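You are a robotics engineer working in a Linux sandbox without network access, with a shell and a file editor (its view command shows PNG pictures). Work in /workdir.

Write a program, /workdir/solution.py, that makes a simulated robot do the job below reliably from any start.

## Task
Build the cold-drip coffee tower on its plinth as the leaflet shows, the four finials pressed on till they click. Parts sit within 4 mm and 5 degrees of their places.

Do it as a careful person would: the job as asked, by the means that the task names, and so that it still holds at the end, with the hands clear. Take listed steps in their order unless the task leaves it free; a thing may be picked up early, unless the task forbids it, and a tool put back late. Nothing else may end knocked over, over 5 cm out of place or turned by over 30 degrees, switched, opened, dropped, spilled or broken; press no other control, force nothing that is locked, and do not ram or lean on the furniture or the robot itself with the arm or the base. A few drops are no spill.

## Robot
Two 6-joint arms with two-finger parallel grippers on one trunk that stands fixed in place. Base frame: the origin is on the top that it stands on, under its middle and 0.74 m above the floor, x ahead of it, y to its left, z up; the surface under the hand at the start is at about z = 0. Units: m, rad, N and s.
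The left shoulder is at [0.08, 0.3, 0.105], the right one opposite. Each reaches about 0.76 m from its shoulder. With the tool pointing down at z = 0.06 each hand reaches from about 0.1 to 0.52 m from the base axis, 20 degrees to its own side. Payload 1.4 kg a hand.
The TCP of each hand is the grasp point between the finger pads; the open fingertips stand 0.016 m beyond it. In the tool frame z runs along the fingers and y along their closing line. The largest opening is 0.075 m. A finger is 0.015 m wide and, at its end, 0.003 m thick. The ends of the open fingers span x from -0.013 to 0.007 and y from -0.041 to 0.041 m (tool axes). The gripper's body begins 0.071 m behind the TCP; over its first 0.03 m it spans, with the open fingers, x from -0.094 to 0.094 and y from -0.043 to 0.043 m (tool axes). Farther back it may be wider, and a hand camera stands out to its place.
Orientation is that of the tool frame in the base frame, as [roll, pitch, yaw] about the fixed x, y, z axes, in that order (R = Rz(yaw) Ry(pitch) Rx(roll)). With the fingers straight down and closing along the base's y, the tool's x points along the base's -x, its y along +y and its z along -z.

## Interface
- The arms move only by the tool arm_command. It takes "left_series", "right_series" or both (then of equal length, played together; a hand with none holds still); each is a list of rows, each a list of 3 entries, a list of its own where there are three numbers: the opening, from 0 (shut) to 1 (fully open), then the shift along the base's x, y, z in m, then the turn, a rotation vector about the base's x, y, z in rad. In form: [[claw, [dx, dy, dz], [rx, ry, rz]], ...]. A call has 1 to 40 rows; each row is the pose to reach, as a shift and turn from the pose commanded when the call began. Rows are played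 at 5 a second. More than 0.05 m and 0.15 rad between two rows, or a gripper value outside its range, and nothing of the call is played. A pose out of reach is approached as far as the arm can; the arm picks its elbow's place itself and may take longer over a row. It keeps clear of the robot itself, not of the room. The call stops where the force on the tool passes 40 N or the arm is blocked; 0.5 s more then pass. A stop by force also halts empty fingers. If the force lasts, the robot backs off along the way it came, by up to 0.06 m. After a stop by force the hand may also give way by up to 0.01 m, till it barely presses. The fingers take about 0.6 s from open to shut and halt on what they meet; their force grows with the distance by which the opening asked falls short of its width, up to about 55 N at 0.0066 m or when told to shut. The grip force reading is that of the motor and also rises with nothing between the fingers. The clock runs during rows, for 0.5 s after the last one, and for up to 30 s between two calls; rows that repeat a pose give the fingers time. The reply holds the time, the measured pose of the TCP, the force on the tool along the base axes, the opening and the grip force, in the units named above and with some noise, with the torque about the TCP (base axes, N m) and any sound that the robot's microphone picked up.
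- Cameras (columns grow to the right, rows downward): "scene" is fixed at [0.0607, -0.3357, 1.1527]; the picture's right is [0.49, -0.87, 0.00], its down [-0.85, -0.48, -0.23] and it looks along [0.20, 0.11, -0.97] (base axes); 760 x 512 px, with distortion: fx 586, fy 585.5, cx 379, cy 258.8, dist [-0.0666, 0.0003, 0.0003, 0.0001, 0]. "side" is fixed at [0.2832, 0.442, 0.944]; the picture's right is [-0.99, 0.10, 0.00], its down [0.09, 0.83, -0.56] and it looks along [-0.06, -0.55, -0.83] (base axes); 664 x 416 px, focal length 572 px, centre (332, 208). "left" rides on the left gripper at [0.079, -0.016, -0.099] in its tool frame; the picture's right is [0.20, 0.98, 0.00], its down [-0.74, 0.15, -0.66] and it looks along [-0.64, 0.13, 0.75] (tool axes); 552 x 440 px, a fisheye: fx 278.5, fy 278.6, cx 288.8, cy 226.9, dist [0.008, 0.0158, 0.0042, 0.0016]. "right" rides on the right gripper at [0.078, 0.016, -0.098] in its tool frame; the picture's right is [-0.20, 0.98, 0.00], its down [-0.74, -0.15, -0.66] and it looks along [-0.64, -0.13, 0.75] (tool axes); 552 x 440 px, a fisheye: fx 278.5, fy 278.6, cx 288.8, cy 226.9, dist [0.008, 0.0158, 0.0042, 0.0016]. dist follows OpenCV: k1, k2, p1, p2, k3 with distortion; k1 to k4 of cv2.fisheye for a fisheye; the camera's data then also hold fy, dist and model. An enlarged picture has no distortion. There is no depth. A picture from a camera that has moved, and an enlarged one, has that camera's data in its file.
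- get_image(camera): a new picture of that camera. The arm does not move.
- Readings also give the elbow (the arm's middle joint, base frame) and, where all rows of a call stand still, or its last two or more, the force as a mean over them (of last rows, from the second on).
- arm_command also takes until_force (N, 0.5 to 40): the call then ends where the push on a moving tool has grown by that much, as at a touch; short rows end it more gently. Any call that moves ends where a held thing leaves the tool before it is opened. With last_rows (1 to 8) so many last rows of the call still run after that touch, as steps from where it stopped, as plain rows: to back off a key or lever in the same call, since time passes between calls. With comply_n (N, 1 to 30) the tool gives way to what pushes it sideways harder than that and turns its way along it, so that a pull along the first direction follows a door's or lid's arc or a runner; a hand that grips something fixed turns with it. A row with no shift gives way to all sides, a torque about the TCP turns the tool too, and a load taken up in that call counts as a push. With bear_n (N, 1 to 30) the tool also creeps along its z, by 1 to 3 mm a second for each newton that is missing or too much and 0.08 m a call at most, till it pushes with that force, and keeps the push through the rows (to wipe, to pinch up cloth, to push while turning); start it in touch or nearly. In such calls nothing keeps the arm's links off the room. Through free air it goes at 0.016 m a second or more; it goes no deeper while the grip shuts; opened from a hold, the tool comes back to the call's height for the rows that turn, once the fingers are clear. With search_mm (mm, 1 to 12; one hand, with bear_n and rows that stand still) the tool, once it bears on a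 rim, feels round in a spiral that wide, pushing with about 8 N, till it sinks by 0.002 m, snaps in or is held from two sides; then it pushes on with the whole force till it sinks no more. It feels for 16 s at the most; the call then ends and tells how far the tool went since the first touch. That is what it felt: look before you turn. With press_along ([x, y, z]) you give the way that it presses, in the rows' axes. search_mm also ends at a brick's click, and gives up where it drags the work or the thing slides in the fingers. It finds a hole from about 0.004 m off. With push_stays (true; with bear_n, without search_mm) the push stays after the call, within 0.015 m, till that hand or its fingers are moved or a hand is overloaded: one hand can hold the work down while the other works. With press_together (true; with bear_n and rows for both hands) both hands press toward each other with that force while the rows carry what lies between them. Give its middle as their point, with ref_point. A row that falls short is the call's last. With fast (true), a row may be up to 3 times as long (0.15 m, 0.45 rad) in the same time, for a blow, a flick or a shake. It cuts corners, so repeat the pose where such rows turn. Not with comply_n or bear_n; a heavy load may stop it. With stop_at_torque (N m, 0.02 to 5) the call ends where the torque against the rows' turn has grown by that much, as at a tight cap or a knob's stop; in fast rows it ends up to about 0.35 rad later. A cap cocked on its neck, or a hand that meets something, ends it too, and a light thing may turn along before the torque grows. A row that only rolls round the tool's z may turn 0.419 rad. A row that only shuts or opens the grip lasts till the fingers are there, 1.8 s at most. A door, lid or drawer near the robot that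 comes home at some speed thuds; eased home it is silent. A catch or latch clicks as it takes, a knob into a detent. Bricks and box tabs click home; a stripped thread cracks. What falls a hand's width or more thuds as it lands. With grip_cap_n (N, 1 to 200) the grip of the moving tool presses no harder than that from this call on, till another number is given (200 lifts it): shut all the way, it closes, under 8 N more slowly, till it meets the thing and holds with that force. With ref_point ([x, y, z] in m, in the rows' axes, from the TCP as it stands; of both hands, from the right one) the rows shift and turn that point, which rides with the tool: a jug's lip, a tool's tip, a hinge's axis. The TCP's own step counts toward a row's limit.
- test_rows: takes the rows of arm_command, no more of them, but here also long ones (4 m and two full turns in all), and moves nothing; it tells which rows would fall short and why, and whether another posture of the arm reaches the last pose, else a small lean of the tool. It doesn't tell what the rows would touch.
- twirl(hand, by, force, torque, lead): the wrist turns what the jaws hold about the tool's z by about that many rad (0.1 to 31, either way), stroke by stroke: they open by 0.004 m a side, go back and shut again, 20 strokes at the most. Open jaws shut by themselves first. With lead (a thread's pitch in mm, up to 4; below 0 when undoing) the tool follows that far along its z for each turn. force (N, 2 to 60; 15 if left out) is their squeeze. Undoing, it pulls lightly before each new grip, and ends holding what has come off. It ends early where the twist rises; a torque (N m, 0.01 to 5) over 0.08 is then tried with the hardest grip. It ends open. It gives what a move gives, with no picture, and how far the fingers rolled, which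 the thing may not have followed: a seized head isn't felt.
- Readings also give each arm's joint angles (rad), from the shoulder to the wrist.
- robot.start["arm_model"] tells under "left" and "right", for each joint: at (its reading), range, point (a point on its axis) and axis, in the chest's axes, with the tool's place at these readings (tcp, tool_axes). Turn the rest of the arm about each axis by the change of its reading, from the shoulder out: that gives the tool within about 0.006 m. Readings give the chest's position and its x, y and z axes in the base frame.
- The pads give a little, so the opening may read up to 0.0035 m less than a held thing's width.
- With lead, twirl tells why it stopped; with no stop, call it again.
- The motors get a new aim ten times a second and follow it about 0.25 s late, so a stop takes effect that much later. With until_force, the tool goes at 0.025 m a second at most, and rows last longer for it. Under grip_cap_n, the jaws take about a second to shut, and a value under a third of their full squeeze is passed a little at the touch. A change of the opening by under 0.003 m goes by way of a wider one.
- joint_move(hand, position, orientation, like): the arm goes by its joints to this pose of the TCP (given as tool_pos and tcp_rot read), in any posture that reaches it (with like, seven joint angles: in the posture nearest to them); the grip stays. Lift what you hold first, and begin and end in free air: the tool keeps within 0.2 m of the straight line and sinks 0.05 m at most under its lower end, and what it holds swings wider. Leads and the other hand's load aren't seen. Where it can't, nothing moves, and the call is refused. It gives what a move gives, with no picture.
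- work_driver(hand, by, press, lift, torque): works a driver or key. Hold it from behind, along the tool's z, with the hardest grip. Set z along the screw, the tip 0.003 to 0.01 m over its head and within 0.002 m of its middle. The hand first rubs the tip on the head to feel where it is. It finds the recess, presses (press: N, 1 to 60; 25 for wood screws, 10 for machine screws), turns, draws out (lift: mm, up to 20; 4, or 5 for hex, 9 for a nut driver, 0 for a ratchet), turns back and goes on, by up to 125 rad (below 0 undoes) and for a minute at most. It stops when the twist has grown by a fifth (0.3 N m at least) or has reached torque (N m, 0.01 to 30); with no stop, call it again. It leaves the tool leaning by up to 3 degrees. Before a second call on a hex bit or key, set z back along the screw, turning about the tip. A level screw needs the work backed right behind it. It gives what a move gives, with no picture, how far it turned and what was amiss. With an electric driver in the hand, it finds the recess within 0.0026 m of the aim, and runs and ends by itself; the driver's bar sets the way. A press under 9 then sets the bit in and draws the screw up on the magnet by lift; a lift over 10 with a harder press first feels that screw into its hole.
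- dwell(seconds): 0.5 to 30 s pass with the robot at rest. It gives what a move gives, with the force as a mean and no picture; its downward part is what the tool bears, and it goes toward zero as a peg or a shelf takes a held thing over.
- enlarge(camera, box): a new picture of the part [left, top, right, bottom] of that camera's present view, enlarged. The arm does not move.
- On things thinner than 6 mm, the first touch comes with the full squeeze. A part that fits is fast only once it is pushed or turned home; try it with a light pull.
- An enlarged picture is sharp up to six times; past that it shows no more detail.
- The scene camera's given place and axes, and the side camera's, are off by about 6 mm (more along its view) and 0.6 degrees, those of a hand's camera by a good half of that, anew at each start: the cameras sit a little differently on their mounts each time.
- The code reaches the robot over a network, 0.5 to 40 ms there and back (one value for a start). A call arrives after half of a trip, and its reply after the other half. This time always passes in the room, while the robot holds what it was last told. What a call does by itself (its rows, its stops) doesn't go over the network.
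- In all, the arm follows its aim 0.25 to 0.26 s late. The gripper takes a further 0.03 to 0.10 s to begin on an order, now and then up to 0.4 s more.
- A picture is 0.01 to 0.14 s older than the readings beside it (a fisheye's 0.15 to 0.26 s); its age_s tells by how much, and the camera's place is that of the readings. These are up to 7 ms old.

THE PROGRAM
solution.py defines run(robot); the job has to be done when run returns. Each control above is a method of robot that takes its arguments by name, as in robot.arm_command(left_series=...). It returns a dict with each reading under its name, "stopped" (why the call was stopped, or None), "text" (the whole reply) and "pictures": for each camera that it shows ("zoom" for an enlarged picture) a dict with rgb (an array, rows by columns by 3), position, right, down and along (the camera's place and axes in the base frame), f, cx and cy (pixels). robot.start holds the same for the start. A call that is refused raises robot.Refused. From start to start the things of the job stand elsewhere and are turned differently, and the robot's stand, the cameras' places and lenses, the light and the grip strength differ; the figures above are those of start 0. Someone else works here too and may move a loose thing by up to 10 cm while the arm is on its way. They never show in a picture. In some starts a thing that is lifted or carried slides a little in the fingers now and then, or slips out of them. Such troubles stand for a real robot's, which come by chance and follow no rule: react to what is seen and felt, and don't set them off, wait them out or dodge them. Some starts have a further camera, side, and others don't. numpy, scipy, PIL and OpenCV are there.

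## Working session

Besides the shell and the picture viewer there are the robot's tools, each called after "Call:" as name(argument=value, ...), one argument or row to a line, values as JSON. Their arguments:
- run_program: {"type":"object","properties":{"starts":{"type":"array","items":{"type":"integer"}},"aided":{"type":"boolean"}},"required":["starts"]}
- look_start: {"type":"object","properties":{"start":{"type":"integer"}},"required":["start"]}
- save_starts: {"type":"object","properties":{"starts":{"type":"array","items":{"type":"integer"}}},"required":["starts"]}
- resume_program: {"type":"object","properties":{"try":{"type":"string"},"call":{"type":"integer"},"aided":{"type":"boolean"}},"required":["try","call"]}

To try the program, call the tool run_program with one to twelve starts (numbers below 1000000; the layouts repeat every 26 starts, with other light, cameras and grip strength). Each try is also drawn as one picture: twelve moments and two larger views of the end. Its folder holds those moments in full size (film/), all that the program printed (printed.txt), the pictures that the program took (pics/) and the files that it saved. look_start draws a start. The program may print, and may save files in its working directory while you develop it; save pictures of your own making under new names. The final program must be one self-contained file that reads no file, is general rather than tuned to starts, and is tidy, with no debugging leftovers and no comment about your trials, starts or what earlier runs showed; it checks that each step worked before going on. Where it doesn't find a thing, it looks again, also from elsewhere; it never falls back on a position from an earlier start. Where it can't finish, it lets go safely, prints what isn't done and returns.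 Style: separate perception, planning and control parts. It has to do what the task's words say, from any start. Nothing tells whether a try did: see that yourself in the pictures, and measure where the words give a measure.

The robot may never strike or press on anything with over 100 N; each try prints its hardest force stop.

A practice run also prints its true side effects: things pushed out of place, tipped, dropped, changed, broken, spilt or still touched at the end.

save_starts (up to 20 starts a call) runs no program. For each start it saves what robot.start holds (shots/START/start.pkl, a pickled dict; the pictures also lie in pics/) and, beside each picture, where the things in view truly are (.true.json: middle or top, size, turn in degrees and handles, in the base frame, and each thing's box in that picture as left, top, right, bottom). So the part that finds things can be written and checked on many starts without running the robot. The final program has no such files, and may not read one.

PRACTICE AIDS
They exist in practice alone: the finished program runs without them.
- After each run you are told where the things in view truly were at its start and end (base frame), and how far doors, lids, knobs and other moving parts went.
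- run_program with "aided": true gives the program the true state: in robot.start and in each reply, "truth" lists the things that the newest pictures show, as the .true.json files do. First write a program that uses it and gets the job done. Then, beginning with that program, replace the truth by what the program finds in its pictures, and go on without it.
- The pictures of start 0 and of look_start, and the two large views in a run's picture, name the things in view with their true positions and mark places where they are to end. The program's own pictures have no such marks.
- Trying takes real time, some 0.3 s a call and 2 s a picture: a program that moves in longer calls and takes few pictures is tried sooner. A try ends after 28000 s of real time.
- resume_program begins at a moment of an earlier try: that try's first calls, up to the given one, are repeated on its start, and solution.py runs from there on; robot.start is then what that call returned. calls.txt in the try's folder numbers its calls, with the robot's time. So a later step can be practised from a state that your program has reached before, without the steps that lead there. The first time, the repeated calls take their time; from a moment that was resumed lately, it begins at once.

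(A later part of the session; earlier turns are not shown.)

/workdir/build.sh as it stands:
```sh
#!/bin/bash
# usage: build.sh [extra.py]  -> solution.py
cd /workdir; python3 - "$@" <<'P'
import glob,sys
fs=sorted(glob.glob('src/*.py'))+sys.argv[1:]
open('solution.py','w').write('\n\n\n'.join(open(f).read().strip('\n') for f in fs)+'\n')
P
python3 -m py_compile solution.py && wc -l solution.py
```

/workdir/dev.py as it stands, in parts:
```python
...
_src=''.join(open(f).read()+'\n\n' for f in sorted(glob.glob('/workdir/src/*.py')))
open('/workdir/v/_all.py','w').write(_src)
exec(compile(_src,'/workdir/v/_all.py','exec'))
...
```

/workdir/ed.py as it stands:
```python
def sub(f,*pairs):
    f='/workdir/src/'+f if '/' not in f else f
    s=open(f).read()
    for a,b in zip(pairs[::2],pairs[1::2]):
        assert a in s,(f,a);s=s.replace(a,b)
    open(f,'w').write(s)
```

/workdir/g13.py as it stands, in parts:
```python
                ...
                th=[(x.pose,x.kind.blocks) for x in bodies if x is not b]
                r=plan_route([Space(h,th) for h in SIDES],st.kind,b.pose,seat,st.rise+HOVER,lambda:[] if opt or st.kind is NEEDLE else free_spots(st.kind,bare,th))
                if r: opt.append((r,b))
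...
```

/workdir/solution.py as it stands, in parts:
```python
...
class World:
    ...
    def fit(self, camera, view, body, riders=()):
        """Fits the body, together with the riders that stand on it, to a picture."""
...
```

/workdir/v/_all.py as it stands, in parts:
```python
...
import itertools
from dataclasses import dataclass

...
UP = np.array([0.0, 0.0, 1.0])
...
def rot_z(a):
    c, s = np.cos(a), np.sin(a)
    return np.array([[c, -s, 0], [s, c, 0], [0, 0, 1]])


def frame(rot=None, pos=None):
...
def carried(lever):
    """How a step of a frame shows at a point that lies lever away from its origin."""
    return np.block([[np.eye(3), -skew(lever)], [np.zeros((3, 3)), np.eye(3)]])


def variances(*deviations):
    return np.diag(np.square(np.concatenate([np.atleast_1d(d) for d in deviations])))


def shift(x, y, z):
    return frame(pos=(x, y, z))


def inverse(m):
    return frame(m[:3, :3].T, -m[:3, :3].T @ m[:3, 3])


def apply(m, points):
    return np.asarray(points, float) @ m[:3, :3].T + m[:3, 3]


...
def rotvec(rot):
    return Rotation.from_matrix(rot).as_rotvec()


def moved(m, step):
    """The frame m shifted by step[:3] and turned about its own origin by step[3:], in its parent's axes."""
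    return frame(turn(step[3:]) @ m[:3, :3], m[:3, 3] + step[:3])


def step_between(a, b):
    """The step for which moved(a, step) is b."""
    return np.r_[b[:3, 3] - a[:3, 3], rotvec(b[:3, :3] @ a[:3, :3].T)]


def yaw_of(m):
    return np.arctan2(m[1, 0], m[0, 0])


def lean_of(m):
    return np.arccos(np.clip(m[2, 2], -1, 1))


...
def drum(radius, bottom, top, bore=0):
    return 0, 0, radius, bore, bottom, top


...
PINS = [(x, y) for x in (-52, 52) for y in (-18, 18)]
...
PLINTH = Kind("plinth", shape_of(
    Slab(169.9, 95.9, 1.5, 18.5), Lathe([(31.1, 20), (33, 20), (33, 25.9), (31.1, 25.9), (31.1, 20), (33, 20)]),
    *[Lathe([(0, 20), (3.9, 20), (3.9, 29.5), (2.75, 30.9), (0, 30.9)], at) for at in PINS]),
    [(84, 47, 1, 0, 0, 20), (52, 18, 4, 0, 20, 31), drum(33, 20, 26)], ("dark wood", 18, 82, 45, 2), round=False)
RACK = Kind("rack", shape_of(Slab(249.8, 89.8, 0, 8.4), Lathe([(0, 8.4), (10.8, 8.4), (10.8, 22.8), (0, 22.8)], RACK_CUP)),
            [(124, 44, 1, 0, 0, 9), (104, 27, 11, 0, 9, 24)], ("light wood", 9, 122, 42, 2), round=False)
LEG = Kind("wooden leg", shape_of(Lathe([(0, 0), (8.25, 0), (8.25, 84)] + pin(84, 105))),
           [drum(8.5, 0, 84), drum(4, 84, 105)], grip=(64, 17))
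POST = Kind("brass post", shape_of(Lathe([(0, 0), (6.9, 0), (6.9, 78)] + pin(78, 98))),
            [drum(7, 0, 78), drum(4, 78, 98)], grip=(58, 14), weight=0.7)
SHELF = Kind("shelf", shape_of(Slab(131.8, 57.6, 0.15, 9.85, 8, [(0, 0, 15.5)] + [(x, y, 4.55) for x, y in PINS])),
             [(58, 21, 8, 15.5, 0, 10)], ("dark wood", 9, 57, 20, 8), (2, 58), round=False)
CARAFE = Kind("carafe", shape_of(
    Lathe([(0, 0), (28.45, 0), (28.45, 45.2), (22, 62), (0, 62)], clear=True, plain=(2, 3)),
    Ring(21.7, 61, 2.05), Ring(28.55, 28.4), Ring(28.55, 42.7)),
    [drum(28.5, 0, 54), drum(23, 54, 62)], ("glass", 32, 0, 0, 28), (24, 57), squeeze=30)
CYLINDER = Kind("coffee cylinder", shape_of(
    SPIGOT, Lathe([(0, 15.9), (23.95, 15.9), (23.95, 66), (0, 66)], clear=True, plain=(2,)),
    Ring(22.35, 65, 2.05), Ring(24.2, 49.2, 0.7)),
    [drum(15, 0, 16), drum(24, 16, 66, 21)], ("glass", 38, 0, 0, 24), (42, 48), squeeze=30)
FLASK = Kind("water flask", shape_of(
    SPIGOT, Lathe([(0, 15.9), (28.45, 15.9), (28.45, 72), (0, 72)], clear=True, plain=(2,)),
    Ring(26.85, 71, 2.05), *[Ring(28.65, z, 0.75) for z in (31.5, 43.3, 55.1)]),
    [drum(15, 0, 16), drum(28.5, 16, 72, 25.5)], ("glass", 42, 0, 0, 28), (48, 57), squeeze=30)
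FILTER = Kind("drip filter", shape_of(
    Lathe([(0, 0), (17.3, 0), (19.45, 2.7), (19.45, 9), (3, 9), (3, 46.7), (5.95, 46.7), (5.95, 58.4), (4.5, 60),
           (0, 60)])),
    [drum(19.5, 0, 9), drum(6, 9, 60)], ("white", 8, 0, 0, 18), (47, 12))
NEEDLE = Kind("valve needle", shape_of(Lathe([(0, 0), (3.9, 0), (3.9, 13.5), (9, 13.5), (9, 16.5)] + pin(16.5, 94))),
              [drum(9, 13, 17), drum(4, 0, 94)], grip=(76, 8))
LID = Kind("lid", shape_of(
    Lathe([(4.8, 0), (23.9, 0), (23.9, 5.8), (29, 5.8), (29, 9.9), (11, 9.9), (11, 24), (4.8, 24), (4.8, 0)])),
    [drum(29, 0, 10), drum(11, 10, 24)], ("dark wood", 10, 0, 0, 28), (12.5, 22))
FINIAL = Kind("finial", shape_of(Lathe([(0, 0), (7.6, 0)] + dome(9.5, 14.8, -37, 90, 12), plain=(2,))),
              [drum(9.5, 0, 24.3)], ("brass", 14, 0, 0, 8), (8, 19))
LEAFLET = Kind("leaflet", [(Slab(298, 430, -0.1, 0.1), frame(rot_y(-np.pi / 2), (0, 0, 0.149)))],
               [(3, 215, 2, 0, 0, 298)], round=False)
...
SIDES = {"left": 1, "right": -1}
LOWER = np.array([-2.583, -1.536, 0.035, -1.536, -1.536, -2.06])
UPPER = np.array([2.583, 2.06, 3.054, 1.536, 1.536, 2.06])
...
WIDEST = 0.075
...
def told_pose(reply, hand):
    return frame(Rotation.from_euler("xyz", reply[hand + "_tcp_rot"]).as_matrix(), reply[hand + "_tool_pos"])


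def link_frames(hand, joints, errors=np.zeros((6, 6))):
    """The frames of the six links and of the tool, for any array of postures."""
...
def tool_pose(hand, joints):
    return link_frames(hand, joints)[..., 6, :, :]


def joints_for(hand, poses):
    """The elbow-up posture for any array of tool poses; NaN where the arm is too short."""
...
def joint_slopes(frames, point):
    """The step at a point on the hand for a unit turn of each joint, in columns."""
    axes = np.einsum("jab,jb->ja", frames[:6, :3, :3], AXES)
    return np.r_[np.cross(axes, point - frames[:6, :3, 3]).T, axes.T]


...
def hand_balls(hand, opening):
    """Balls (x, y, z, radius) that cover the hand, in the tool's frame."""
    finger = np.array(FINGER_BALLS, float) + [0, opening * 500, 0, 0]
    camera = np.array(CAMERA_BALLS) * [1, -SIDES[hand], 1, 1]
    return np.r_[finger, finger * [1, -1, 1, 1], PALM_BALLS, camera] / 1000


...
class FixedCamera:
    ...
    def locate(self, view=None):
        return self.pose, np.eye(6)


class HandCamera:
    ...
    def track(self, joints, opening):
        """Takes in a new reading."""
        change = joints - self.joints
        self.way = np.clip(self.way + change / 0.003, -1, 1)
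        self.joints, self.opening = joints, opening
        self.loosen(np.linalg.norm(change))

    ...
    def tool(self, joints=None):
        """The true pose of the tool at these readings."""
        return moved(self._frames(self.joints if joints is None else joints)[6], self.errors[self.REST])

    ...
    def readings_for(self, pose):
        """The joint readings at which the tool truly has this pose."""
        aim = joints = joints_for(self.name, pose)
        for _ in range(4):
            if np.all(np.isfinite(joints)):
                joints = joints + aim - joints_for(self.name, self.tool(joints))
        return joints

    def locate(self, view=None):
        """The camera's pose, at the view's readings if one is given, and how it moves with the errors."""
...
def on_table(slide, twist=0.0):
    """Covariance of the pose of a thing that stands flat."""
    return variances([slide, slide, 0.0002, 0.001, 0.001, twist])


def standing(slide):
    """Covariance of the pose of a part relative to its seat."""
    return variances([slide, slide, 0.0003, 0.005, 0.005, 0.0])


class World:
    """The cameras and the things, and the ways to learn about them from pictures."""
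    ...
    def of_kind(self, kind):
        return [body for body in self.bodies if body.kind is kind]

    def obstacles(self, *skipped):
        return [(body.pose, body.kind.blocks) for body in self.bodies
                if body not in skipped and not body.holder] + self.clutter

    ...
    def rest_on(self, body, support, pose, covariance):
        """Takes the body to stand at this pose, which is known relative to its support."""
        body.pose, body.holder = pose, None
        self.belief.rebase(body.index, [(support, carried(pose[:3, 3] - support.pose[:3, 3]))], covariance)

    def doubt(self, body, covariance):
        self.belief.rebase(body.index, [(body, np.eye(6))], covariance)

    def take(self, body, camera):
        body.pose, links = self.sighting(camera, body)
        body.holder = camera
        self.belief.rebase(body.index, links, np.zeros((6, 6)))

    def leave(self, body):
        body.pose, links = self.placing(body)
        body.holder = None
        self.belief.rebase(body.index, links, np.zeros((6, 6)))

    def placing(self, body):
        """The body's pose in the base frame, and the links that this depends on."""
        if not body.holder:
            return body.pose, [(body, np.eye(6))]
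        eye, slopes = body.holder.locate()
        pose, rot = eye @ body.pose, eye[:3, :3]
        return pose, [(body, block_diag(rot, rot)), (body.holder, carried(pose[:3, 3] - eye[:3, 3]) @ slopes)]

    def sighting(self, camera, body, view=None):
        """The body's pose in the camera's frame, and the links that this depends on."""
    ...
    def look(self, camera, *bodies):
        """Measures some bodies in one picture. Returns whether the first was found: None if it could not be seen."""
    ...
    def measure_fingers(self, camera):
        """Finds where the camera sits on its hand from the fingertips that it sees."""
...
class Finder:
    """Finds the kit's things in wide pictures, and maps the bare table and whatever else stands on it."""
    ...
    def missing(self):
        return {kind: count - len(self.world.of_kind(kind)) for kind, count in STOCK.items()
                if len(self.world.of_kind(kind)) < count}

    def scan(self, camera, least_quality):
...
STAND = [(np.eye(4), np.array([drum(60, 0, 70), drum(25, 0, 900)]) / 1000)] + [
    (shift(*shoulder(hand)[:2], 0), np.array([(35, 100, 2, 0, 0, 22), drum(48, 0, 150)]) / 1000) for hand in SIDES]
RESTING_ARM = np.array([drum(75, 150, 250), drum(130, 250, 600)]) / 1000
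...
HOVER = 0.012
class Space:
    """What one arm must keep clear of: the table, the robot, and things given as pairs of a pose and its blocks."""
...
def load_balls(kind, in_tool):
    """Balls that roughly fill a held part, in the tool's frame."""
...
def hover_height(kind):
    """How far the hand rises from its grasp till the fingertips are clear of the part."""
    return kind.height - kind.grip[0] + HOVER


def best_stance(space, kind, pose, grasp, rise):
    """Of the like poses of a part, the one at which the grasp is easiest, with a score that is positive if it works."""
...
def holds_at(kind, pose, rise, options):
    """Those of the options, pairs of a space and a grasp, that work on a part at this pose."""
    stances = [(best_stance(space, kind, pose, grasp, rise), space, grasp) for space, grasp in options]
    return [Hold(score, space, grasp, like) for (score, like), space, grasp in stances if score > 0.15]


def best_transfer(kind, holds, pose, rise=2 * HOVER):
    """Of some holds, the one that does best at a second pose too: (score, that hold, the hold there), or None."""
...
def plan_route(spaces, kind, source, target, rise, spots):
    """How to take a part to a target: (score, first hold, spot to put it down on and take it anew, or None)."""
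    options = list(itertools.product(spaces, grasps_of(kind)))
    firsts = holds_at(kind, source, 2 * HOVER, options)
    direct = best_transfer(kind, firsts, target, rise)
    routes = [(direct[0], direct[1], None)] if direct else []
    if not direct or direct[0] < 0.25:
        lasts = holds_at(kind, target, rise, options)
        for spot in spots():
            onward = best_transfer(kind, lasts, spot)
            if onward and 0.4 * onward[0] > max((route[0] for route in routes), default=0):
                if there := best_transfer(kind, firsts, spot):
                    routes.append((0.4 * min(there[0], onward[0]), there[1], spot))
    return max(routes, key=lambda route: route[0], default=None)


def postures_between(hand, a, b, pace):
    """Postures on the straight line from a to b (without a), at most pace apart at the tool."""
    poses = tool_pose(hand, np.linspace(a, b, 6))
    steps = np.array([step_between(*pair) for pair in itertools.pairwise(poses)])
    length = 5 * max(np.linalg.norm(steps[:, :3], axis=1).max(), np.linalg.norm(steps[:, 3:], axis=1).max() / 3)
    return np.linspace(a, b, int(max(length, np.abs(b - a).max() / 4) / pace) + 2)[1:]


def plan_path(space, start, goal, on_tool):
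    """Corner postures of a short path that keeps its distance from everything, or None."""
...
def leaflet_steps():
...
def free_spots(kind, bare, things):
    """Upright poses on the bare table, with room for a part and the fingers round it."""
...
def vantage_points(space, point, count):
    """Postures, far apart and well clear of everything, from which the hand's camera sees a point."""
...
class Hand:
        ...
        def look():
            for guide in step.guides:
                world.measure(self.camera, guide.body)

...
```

View /workdir/v/a.png

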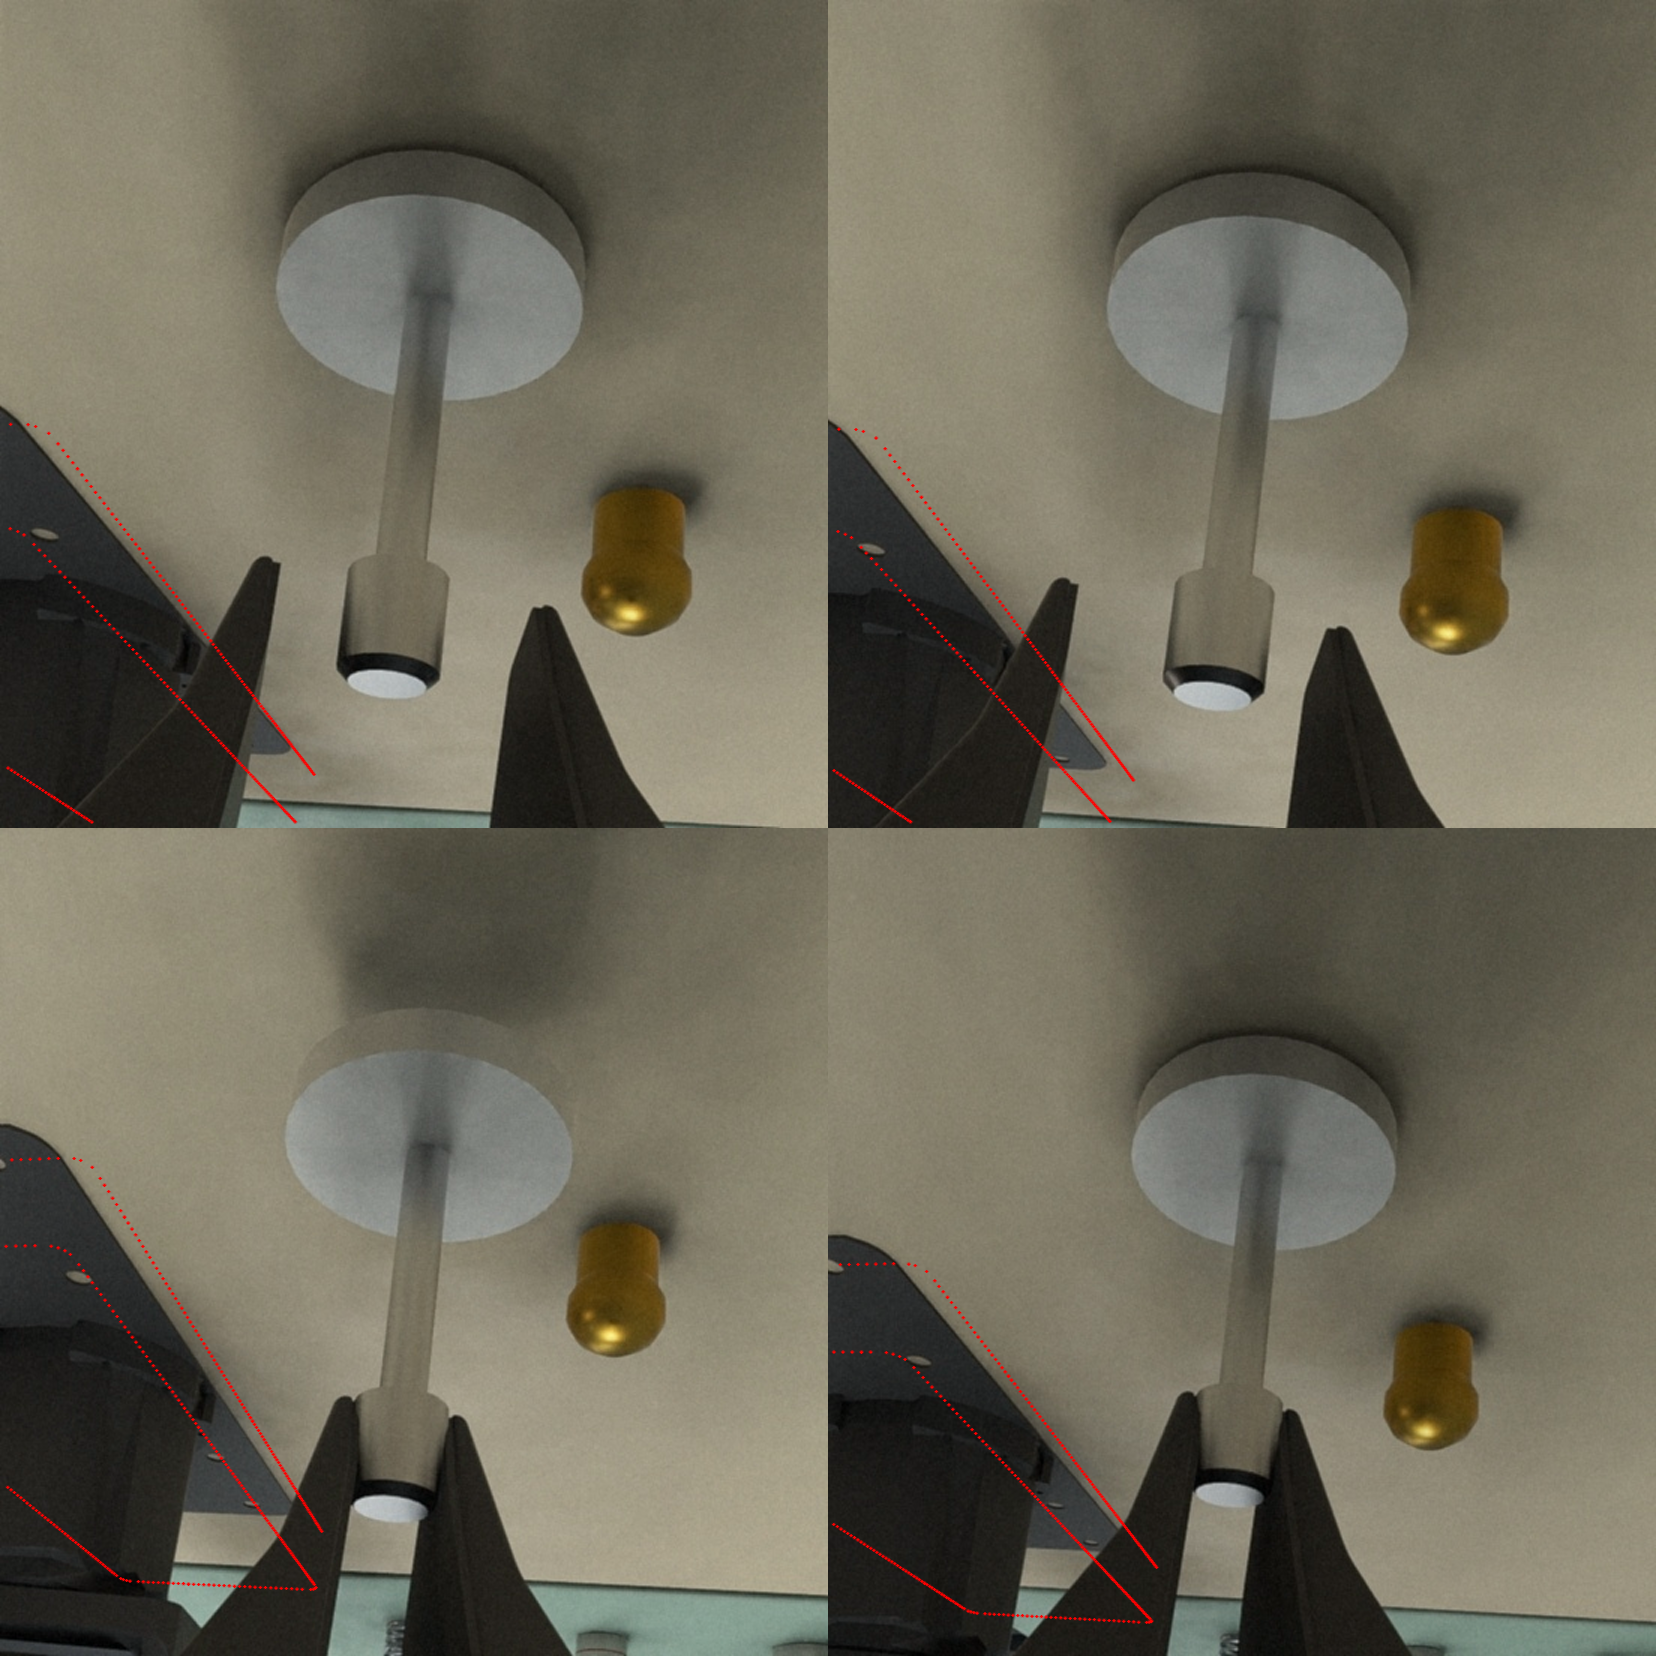

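```bash
cd /workdir; python3 - <<'E'
from ed import sub
sub('50_plan.py','np.array([(35, 100, 2, 0, 0, 22), drum(48, 0, 150)])','np.array([(35, 100, 2, 0, -9, -8), drum(38, 0, 50), drum(48, 50, 150)])')
E
cat > src/60_arm.py <<'E'
# ---------------------------------------------------------------- control: moving one arm

class Mishap(Exception):
    """Something went wrong that a fresh look and another try may put right."""


class Arm:
    """Drives one arm through postures, aiming ahead of each soft joint by as much as friction and load hold it back."""
    STIFFNESS = np.array([80.0, 80, 80, 10, 10, 10])
    FRICTION = np.array([0.004, 0.009, 0.011, 0.012, 0.009, 0.008])
    SCATTER = np.array([0.002, 0.003, 0.003, 0.003, 0.0025, 0.003])

    def __init__(self, robot, camera):
        self.robot, self.camera, self.hand = robot, camera, camera.name
        self.reply, self.aim = robot.start, told_pose(robot.start, self.hand)
        self.opening, self.weight = WIDEST, 0.0

    @property
    def joints(self):
        return self.camera.joints

    @property
    def width(self):
        return self.reply[self.hand + "_grip_width"]

    def slopes(self, point):
        """The step of a point, given in the tool's frame, for a unit turn of each joint."""
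        frames = link_frames(self.hand, self.joints)
        return joint_slopes(frames, apply(frames[6], point))

    def command(self, postures, **options):
        """Plays aims for the joints, one to a row."""
        frames = link_frames(self.hand, postures[-1])
        aims = postures + self.weight * joint_slopes(frames, frames[6, :3, 3])[2] / self.STIFFNESS
        poses = tool_pose(self.hand, np.clip(aims, LOWER + 0.005, UPPER - 0.005))
        for first in range(0, len(poses), 40):
            steps = [step_between(self.aim, pose) for pose in poses[first:first + 40]]
            rows = [[float(self.opening / WIDEST), step[:3].tolist(), step[3:].tolist()] for step in steps]
            self.reply = self.robot.arm_command(**{self.hand + "_series": rows}, **options)
            reached = told_pose(self.reply, self.hand)
            self.aim = reached if self.reply["stopped"] else moved(self.aim, steps[-1])
            self.camera.track(joints_for(self.hand, reached), self.width)
            if self.reply["stopped"]:
                raise Mishap(self.reply["stopped"])

    def follow(self, corners, pace):
        """Goes through the corner postures on straight lines, by about pace a row."""
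        aims, last = [], self.joints
        for corner in corners:
            if np.abs(corner - last).max() > 1e-6:
                line = postures_between(self.hand, last, corner, pace)
                ahead = self.FRICTION * np.clip((corner - last) / 0.004, -1, 1)
                eased = [(2 * last + line[0]) / 3, *line[:-1], (2 * corner + np.r_[[last], line][-2]) / 3, corner]
                aims += [posture + ahead for posture in eased]
                last = corner
        if aims:
            self.command(np.array(aims + aims[-1:]))

    def glide(self, pose, pace=0.006):
        """Takes the tool on a straight line to a true pose."""
        start = self.camera.tool()
        step = step_between(start, pose)
        count = int(max(np.linalg.norm(step[:3]), np.linalg.norm(step[3:]) / 4) / pace) + 2
        line = np.array([self.camera.readings_for(moved(start, step * (k + 1) / count)) for k in range(count)])
        if not np.all(np.isfinite(line)):
            raise Mishap("a pose is out of reach")
        speeds = np.diff(np.r_[[self.joints], line], axis=0) * count
        aims = line + self.FRICTION * np.clip(speeds / 0.004, -1, 1)
        self.command(np.r_[aims, aims[-1:]])

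    def trim(self, step, point, weights):
        """A small step of a point on the hand, by those joints whose scatter spoils it least. False if none helps."""
        slopes, options = weights @ self.slopes(point), []
        for used in itertools.product((0, 1), repeat=6):
            part = slopes * used
            change = np.linalg.solve(part.T @ part + 1e-4 * np.eye(6), part.T @ (weights @ step))
            options.append((np.sum((weights @ step - part @ change) ** 2) + np.sum((part * self.SCATTER) ** 2)
                            + 1e-4 * change @ change + 1e-9 * sum(used), change))
        change = min(options, key=lambda option: option[0])[1]
        if not change.any():
            return False
        lift = self.slopes(point)[2]
        way = np.where((np.abs(change) < 0.008) & (np.abs(lift) > 0.1), -np.sign(lift), np.sign(change)) * (change != 0)
        goal = self.joints + change
        start = goal - way * np.maximum(change * way, 0.014)
        back = start - way * self.FRICTION * (np.abs(start - self.joints) > 1e-6)
        ramp = np.linspace(start, goal, 4)[[1, 2, 3, 3, 3]] + 1.1 * way * self.FRICTION
        self.command(np.r_[[back, back], ramp, [goal]])
        return True

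    def sinking_rates(self, point):
        """Joint rates that lower a point on the hand, by as few joints as keep its way near plumb."""
        slopes = self.slopes(point)[:3]
        for used in ([1], [2], [1, 2]):
            rates = np.zeros(6)
            rates[used] = np.linalg.lstsq(slopes[:, used], -UP, rcond=None)[0]
            way = slopes @ rates
            if np.hypot(*way[:2]) < -0.3 * way[2]:
                break
        return rates / -way[2]

    def advance(self, change, rows):
        """Turns some joints by a little, while friction keeps the others where they are."""
        line = np.linspace(self.joints, self.joints + change, rows + 1) + self.FRICTION * np.sign(change)
        self.command(np.r_[line[1:], line[-1:]])

    def push(self, posture, point, force, before=0.0):
        """Bears down through a point on the hand that is held up, without leaving the posture."""
        give = -self.slopes(point)[2] / self.STIFFNESS
        self.command(posture + np.outer(np.linspace(before, force, 7)[[1, 2, 3, 4, 5, 6, 6]], give))

    def relax(self):
        """Takes the push out of the joints."""
        self.command(np.array([self.joints] * 2))

    def set_opening(self, opening, rows, **options):
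        self.opening = float(np.clip(opening, 0, WIDEST))
        self.command(np.array([self.joints] * rows), **options)


def resting_posture(hand, swing=1.7):
    return np.array([swing * SIDES[hand], -0.35, 1.35, 1.45, 0, 0])
E
cat > src/70_hand.py <<'E'
# ---------------------------------------------------------------- control: what one hand can do

class Hand:
    """An arm with its camera: it travels, picks parts up and seats them."""
    GAP, BITE = 0.003, 0.008

    def __init__(self, world, name):
        self.world, self.name, self.camera = world, name, world.hands[name]
        self.arm = Arm(world.robot, self.camera)
        self.calibrated, self.resting, self.grasp = False, False, None

    @property
    def load(self):
        return next((body for body in self.world.bodies if body.holder is self.camera), None)

    @property
    def in_tool(self):
        return self.camera.mount @ self.load.pose

    def space(self, *skipped):
        return Space(self.name, self.world.obstacles(*skipped))

    def rest(self, posture=None):
        """Folds the arm up high, where it can swing freely, and swings it out of the way."""
        posture = resting_posture(self.name) if posture is None else posture
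        if not self.resting:
            self.travel(np.r_[self.arm.joints[0], resting_posture(self.name)[1:]])
        if np.abs(posture - self.arm.joints).max() > 0.05:
            self.arm.follow([posture], 0.04)
        self.resting = True

    def travel(self, posture):
        if not np.all(np.isfinite(posture)):
            raise Mishap("a pose is out of reach")
        if self.resting:
            self.rest(np.r_[posture[0], resting_posture(self.name)[1:]])
        balls = hand_balls(self.name, max(self.camera.opening, self.arm.opening))
        if self.load:
            balls = np.r_[balls, load_balls(self.load.kind, self.in_tool)]
        path = plan_path(self.space(), self.arm.joints, posture, balls)
        if path is None:
            raise Mishap("there is no free path")
        self.resting = False
        self.arm.follow(path, 0.025 if self.load else 0.035)

    def rise(self, height):
        self.arm.glide(shift(0, 0, height) @ self.camera.tool(), 0.004 if self.load else 0.006)

    def calibrate(self, bodies):
        """Learns the arm's errors from its fingertips and from several looks at the first thing that it can get near."""
        self.world.measure_fingers(self.camera)
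        for body in bodies:
            postures = vantage_points(self.space(), apply(body.pose, body.kind.height / 2 * UP), 5)
            for posture in postures:
                self.travel(posture)
                self.world.look(self.camera, body)
            if len(postures) > 2:
                break
        self.world.measure_fingers(self.camera)
        self.calibrated = True

    def settle(self, pose, point, play, weights, tries):
        """Brings the tool to a pose, till the weighted miss at a point (in the tool's frame) is within play."""
        for attempt in range(tries + 1):
            now = self.camera.tool()
            step = np.r_[apply(pose, point) - apply(now, point), rotvec(pose[:3, :3] @ now[:3, :3].T)]
            note('   settle %.1f' % (1000 * np.linalg.norm(weights @ step)), (step * 1000).round(1))
            good = np.linalg.norm(weights @ step) < play * (1 + 0.08 * attempt)
            if good or attempt == tries or not self.arm.trim(step, point, weights):
                return

    def sight(self, body, slide):
        """Measures a loose part that may have been nudged or moved."""
        for spread in (slide, 0.02):
            self.world.doubt(body, on_table(spread, 0 if body.kind.round else 8 * spread))
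            if self.world.look(self.camera, body):
                return
        self.world.bodies.remove(body)
        raise Mishap(f"the {body.kind.name} is not where it was")

    def pick(self, body, hold):
        kind, world, arm, self.grasp = body.kind, self.world, self.arm, hold.grasp
        likeness, hover = inverse(body.pose) @ hold.pose, hover_height(kind)

        def above(height):
            return frame(hold.pose[:3, :3] if kind.round else rot_z(yaw_of(body.pose @ likeness)),
                         body.pose[:3, 3] + height * UP) @ self.grasp.pose

        arm.opening = self.grasp.opening
        self.travel(self.camera.readings_for(above(hover + 0.006)))
        self.sight(body, 0.004 if kind.patch else 0.0005)
        arm.glide(above(hover - 0.005))
        self.sight(body, 0.0005)
        arm.glide(above(0.002))
        world.look(self.camera, body)
        arm.relax()
        self.settle(above(0), (0, 0, 0.01), 0.0011, np.diag([1, 1, 0.5, 0.03, 0.03, 0.005 if kind.round else 0.03]), 4)
        arm.set_opening(0, 6, grip_cap_n=kind.squeeze)
        note('  grip', kind.name, arm.width, arm.reply[self.name + '_finger_force'])
        if not -0.005 < arm.width - self.grasp.width < 0.003:
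            arm.set_opening(self.grasp.opening, 4)
            self.rise(hover)
            raise Mishap(f"the fingers missed the {kind.name}")
        world.take(body, self.camera)
        self.check_load([0.0005, 0.002, 0.0003], [0.02, 0.008, 0.03])
        arm.weight = kind.weight
        self.rise(2 * HOVER)
        self.check_load([0.0005, 0.0002, 0.0005], [0.004, 0.02, 0.004])

    def check_load(self, slides, twists):
        """Measures the held part, which may have slid or turned in the fingers by about this much (tool axes)."""
        body, axes = self.load, self.camera.mount[:3, :3].T
        lever = carried(body.pose[:3, 3] - apply(inverse(self.camera.mount), (0, 0, 0.005))) @ block_diag(axes, axes)
        for spread in (variances(slides, twists), variances([0.004, 0.001, 0.004], [0.02, 0.15, 0.02])):
            self.world.doubt(body, lever @ spread @ lever.T)
            if self.world.look(self.camera, body):
                return
        raise Mishap(f"the {body.kind.name} is not seen in the fingers")

    def carry_above(self, seat, rise):
        """Takes the held part to above a pose. Returns the turn about its own axis with which it will stand there."""
        kind, grasp = self.load.kind, replace(self.grasp, pose=inverse(self.in_tool))
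        score, pose = best_stance(self.space(), kind, seat, grasp, rise)
        if score <= 0:
            raise Mishap(f"the {kind.name} sits in the fingers so that it cannot be put there")
        self.travel(self.camera.readings_for(shift(0, 0, rise) @ pose @ grasp.pose))
        self.check_load([0.0002] * 3, [0.002, 0.005, 0.002])
        return inverse(seat) @ pose

    def align(self, step):
        """Measures the held part and its seat together, from the hand and from above."""
        guides = [guide.body for guide in step.guides]
        for group in (guides[:1], guides[1:]):
            if group:
                self.world.look(self.camera, *group)
        for camera in self.world.fixed[:1]:
            self.world.look(camera, self.load, *guides)

    def height_over(self, step):
        """How far the highest point of the held part's foot is above its seat."""
        foot = np.c_[PINS, [0] * 4] / 1000 if self.load.kind is SHELF else np.zeros((1, 3))
        return apply(self.camera.tool() @ self.in_tool, foot)[:, 2].max() - step.seat()[2, 3]

    def enter(self, step, pose):
        """Lowers the held part into the mouth of its fit, which it meets with the tool at this pose."""
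        arm, point = self.arm, self.in_tool[:3, 3]
        rates = arm.sinking_rates(point)
        weights = np.diag([1, 1, 0.4, 0.03, 0.03, 0.005 if step.kind.round else 0.055])
        weights[:2, 2] = arm.slopes(point)[:2] @ rates
        arm.relax()
        self.settle(self.camera.tool(self.camera.readings_for(pose) - self.GAP * rates), point, step.play, weights, 8)
        gap = apply(self.camera.tool(), point)[2] - apply(pose, point)[2]
        note_truth('  before', self, step)
        arm.advance(rates * (gap + self.BITE), 8)
        note('  entered %.1f' % (1000 * (self.height_over(step) - step.depth)), (step_between(self.camera.tool() @ self.in_tool, pose @ self.in_tool) * 1000).round(1))
        return self.height_over(step) < max(step.depth - 0.55 * self.BITE, 0.0025)

    def place(self, step):
        """Sets the held part on its seat."""
        likeness, random = self.carry_above(step.seat(), step.rise + HOVER), np.random.default_rng(0)

        def above(height, aside=(0, 0)):
            return shift(*aside, height) @ step.seat() @ likeness @ inverse(self.in_tool)

        self.align(step)
        if step.rise > step.depth + HOVER:
            self.arm.glide(above(step.rise + self.GAP), 0.004)
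        for attempt in range(10):
            self.arm.glide(above(step.depth + self.GAP + 0.001), 0.004)
            if attempt:
                self.check_load([0.0004] * 3, [0.004, 0.02, 0.004])
            self.align(step)
            if self.enter(step, above(step.depth, random.normal(size=2) * 0.0008 * (attempt > 2))):
                self.arm.glide(above(-0.002), 0.003)
                note('  down', (step_between(self.camera.tool() @ self.in_tool, step.seat() @ likeness) * 1000).round(1), self.arm.reply[self.name + '_force'])
                if self.height_over(step) < (0.005 if step.kind is FINIAL else 0.003):
                    return
            for guide in step.supports:
                self.world.doubt(guide.body, standing(0.0004) * (guide.kind is not PLINTH))
        self.arm.glide(above(step.rise + HOVER), 0.004)
        raise Mishap(f"the {step.kind.name} does not go in")

    def press_home(self, step):
        """Presses the held part down, harder and harder, till it clicks."""
        arm, point = self.arm, self.in_tool[:3, 3]
        arm.relax()
        posture, force = arm.joints, 0
        for harder in range(6, 37, 4):
            arm.push(posture, point, harder, force)
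            force = harder
            note('  press', force, (step_between(self.camera.tool() @ self.in_tool, step.seat()) * 1000).round(1)[:3], ((arm.joints - posture) * 1000).round(), arm.reply[self.name + '_force'], [(k, v) for k, v in arm.reply.items() if 'sound' in k or 'hear' in k])
            if "click" in arm.reply["text"]:
                note(arm.reply["text"][-300:])
                break
        arm.push(posture, point, 0, force)

    def put_down(self, spot):
        """Sets the held part on the table."""
        likeness = self.carry_above(spot, 2 * HOVER)
        self.arm.glide(shift(0, 0, 0.004) @ spot @ likeness @ inverse(self.in_tool), 0.004)
        self.arm.glide(shift(0, 0, -0.003) @ spot @ likeness @ inverse(self.in_tool), 0.002)

    def let_go(self):
        body, arm = self.load, self.arm
        arm.weight = 0.0
        arm.relax()
        self.world.leave(body)
        arm.set_opening(min(self.grasp.width + 0.012, self.grasp.opening), 4)
        self.rise(hover_height(body.kind))
E
cat > src/80_job.py <<'E'
# ---------------------------------------------------------------- the job

class Stuck(Exception):
    """The job cannot go on."""


class Builder:
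    STANCES = [(1.7, -0.35, 1.35), (0.0, -0.35, 1.35), (2.4, 0.3, 0.5), (0.9, -0.35, 1.35)]

    def __init__(self, robot):
        self.world = World(robot)
        self.finder = Finder(self.world)
        self.hands = {name: Hand(self.world, name) for name in SIDES}
        self.steps = leaflet_steps()

    def survey(self, least_stances=1):
        """Looks for whatever is missing, with the arms in one stance after another."""
        for least_quality in (0.72, 0.62):
            for count, (swing, lean, elbow) in enumerate(self.STANCES):
                if count >= least_stances and not self.finder.missing():
                    return
                for hand in self.hands.values():
                    hand.rest(np.r_[swing * SIDES[hand.name], lean, elbow, resting_posture(hand.name)[3:]])
                self.finder.scan(self.world.fixed[0], least_quality)
                note('survey', swing, {k.name: n for k, n in self.finder.missing().items()})
            least_stances = 0

    def spots_for(self, body):
        return free_spots(body.kind, self.finder.bare, self.world.obstacles(body))

    def choose(self, step):
        """The part to take for a step, the hold on it, and the spot where it has to be taken anew, if any."""
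        loose = [body for body in self.world.of_kind(step.kind) if not body.seated]
        for indirect in (False, True):
            options = []
            for body in loose:
                spots = self.spots_for(body) if indirect and step.kind is not NEEDLE else []
                spaces = [hand.space(body) for hand in self.hands.values()]
                if route := plan_route(spaces, step.kind, body.pose, step.seat(), step.rise + HOVER, spots):
                    score, hold, spot = route
                    options.append((score * (0.85 if self.hands[hold.space.hand].resting else 1), body, hold, spot))
            best = max(options, key=lambda option: option[0], default=None)
            if best and (indirect or best[0] > 0.2):
                return best[1:]
        raise Stuck(f"there is no way to take a {step.kind.name} to its seat")

    def ready(self, name, body):
        """The hand of this name, calibrated, with the other one out of its way."""
        for other in self.hands.values():
            if other.name != name:
                other.rest()
        hand = self.hands[name]
        if not hand.calibrated:
            hand.calibrate([self.steps[0].body, *self.world.of_kind(RACK), body])
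        return hand

    def mount(self, step):
        world = self.world
        if self.finder.missing():
            self.survey()
        body, hold, spot = self.choose(step)
        note('STEP', step.kind.name, hold.space.hand, round(hold.score, 2), round(np.degrees(np.pi - lean_of(hold.grasp.pose))), hold.grasp.width, spot is not None and spot[:2, 3])
        hand = self.ready(hold.space.hand, body)
        hand.pick(body, hold)
        if spot is not None:
            hand.put_down(spot)
            hand.let_go()
            world.rest_on(body, self.steps[0].body, frame(rot_z(yaw_of(body.pose)), body.pose[:3, 3] * [1, 1, 0]), on_table(0.003, 0.03))
            return
        hand.place(step)
        if step.kind is FINIAL:
            hand.press_home(step)
        hand.let_go()
        self.verify(hand, step, body)

    def verify(self, hand, step, body):
        """Checks that the part that was let go of stands on its seat."""
        world, guides = self.world, [guide.body for guide in step.guides]
        world.doubt(body, variances([0.0015] * 3, [0.02, 0.02, 0 if step.kind.round else 0.02]))
        for guide in step.supports:
            world.doubt(guide.body, standing(0.0004) * (guide.kind is not PLINTH))
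        world.look(hand.camera, guides[0])
        seen = [world.look(hand.camera, body), world.look(world.fixed[0], body, *guides)]
        seat = step.seat()
        note('  placed', seen, ((body.pose[:3, 3] - seat[:3, 3]) * 1000).round(1), round(np.degrees(lean_of(body.pose)), 1))
        twist = variances([0] * 5, 0 if step.kind.round else 0.01)
        world.rest_on(body, step.supports[0].body, frame(rot_z(yaw_of(body.pose)), seat[:3, 3]), standing(step.play) + twist)
        world.look(hand.camera, body)
        body.seated, step.body = True, body

    def begin(self):
        for hand in self.hands.values():
            hand.arm.follow([resting_posture(hand.name, 0)], 0.035)
            hand.resting = True
        self.survey(2)
        self.steps[0].body = self.world.of_kind(PLINTH)[0]

    def build(self):
        for step in self.steps[1:]:
            note_state(self)
            for _ in range(5):
                if step.body:
                    break
                try:
                    self.mount(step)
                except Mishap as mishap:
                    note('MISHAP', mishap)
                    if any(hand.load for hand in self.hands.values()):
                        return
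            else:
                return
        for hand in self.hands.values():
            hand.rest()
E
python3 - <<'E'
from ed import sub
sub('00_head.py','import dataclass','import dataclass, replace')
sub('50_plan.py','''    if not direct or direct[0] < 0.25:
        lasts = holds_at(kind, target, rise, options)
        for spot in spots():
            onward = best_transfer(kind, lasts, spot)
            if onward and 0.4 * onward[0] > max((route[0] for route in routes), default=0):
                if there := best_transfer(kind, firsts, spot):
                    routes.append((0.4 * min(there[0], onward[0]), there[1], spot))
''','''    lasts = holds_at(kind, target, rise, options) if firsts and spots else []
    for spot in spots:
        onward = best_transfer(kind, lasts, spot)
        if onward and 0.4 * onward[0] > max((route[0] for route in routes), default=0):
            if there := best_transfer(kind, firsts, spot):
                routes.append((0.4 * min(there[0], onward[0]), there[1], spot))
''')
sub('./g13.py','lambda:[] if opt or st.kind is NEEDLE else free_spots(st.kind,bare,th))','[])\n                if not r and not opt and st.kind is not NEEDLE: r=plan_route([Space(h,th) for h in SIDES],st.kind,b.pose,seat,st.rise+HOVER,free_spots(st.kind,bare,th))')
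E
cat > rec.py <<'E'
import pickle as _pickle, time as _time, io as _io, base64 as _b64, zlib as _zlib
np.set_printoptions(precision=4, suppress=True, linewidth=200)


class Recorder:
    def __init__(self, robot):
        self._r, self.start, self.Refused, self.log, self.tag, self.truth = robot, robot.start, robot.Refused, [], None, None

    def __getattr__(self, name):
        def call(**k):
            r = getattr(self._r, name)(**k)
            self.truth = r.get('truth') or self.truth
            keep = {**r, 'pictures': {n: {**p, 'rgb': cv2.imencode('.jpg', p['rgb'], [1, 95])[1]} for n, p in r.get('pictures', {}).items()}}
            self.log.append(dict(name=name, tag=self.tag, args=k, r=keep))
            return r
        return call

    def save(self):
        _pickle.dump(dict(start=self.start, log=self.log), open('log.pkl', 'wb'))


_REC, _NOTES, _FITS, _BASE = [], [], [], [0]
_KINDS = [PLINTH, RACK, LEG, POST, SHELF, CARAFE, CYLINDER, FLASK, FILTER, NEEDLE, LID, FINIAL, LEAFLET]


def note(*a):
    _NOTES.append('%d ' % (len(_REC[0].log) if _REC else 0) + ' '.join(str(x) for x in a))


def note_fit(self, camera, view, body, fit, prior):
    if not _REC:
        return
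    C = camera.locate(view)[0]
    _FITS.append(dict(call=len(_REC[0].log) - 1, cam=camera.name, kind=body.kind.name, pose=fit.pose, prior=prior, q=fit.quality, n=len(fit.points), held=bool(body.holder),
                      C=C, riders=0, mount=getattr(camera, 'mount', None), opening=getattr(camera, 'opening', 0), seated=body.seated,
                      others=[(b.kind.name, self.sighting(camera, b, view)[0]) for b in self.bodies if b is not body]))
    d = step_between(prior, fit.pose)
    note('    see', camera.name[:2], body.kind.name + '*' * bool(body.holder), '%.2f' % fit.quality, len(fit.points), (C[:3, :3] @ d[:3] * 1000).round(1), (C[:3, :3] @ d[3:] * 1000).round())


def note_truth(text, hand, step):
    T, w = _REC[0].truth, hand.world
    if not T:
        return
    def err(b):
        m = apply(w.placing(b)[0], b.kind.height / 2 * UP)
        c = min((np.array(t['centre']) for t in T if abs(t['size'][2] - b.kind.height) < .0015), key=lambda c: np.linalg.norm(c - m), default=m * np.nan)
        return m - c
    base = np.mean([err(s.body) for s in step.supports], axis=0)
    note(text, 'belief-truth held', (err(hand.load) * 1000).round(1), 'support', (base * 1000).round(1))


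class _P(_pickle.Pickler):
    def persistent_id(self, o):
        if isinstance(o, Recorder):
            return 'robot'
        if isinstance(o, Kind):
            return _KINDS.index(o)
        if isinstance(o, View):
            return ('view', {k: v for k, v in o.__dict__.items() if k in ('size', 'focal', 'centre', 'model', 'dist', 'told_pose')})
        if isinstance(o, (Builder, World, Finder, Hand, Arm, Step, Body, Belief, HandCamera, FixedCamera, Grasp)):
            if id(o) not in self.seen:
                self.seen[id(o)] = (len(self.seen), o)
            return ('obj', type(o).__name__, self.seen[id(o)][0])


def note_state(b):
    for h in b.hands.values():
        h.arm.reply = {k: v for k, v in h.arm.reply.items() if k not in ('pictures', 'truth')}
    f = _io.BytesIO()
    p = _P(f)
    p.seen, k = {}, 0
    p.dump(b)
    while k < len(p.seen):
        p.dump(list(p.seen.values())[k][1].__dict__)
        k += 1
    open('state_%02d_%d.bin' % (sum(s.body is not None for s in b.steps), _BASE[0] + len(_REC[0].log)), 'wb').write(_zlib.compress(f.getvalue()))


def load_state(data, robot):
    objs = {}
    class U(_pickle.Unpickler):
        def persistent_load(self, i):
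            if i == 'robot':
                return robot
            if isinstance(i, int):
                return _KINDS[i]
            if i[0] == 'view':
                v = object.__new__(View)
                v.__dict__.update(i[1])
                return v
            if i[2] not in objs:
                objs[i[2]] = object.__new__(globals()[i[1]])
            return objs[i[2]]
    u = U(_io.BytesIO(_zlib.decompress(data)))
    b, k = u.load(), 0
    while k < len(objs):
        objs[k].__dict__.update(u.load())
        k += 1
    return b


_STATE = None
E
cat > e7.py <<'E'
def run(robot):
    import traceback
    robot = Recorder(robot)
    _REC.append(robot)
    b = None
    try:
        if _STATE:
            b = load_state(_b64.b64decode(_STATE[1]), robot)
            _BASE[0] = _STATE[0]
            for old, new in zip(b.steps, leaflet_steps()):
                old.at, old.depth, old.rise, old.play = new.at, new.depth, new.rise, new.play
        else:
            b = Builder(robot)
            b.begin()
        b.build()
    except Exception:
        note(traceback.format_exc())
    finally:
        robot.save()
        _pickle.dump(dict(fits=_FITS, bodies=[(x.kind.name, x.pose) for x in b.world.bodies], errors={h: c.errors for h, c in b.world.hands.items()}), open('fits.pkl', 'wb'))
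        open('notes.txt', 'w').write('\n'.join(_NOTES) + '\n')
        print(sum(s.body is not None for s in b.steps), [n[:100] for n in _NOTES if 'MISHAP' in n or 'Trace' in n])
E
python3 - <<'E'
s=open('/workdir/dev.py').read()
s=s.replace("open('/workdir/v/_all.py','w')","_src+=open('/workdir/rec.py').read()\nopen('/workdir/v/_all.py','w')",1)
open('/workdir/dev.py','w').write(s)
E
python3 g13.py 2 | tail -1; ./build.sh rec.py e7.py
```

```text
2 14 car:r8/113 leg:r16/108 leg:r16/102 leg:r16/106 leg:r24/104 she:r8H/63 cyl:r24/107 fil:r24/37 pos:r30/102 pos:r30/88 pos:r30/102 pos:r30/85 she:r10/21VIA fin:r30/71 fin:r36/68 fin:r30/70 fin:- fla:r42/78 nee:r56/45 lid:r48/60
1939 solution.py
```

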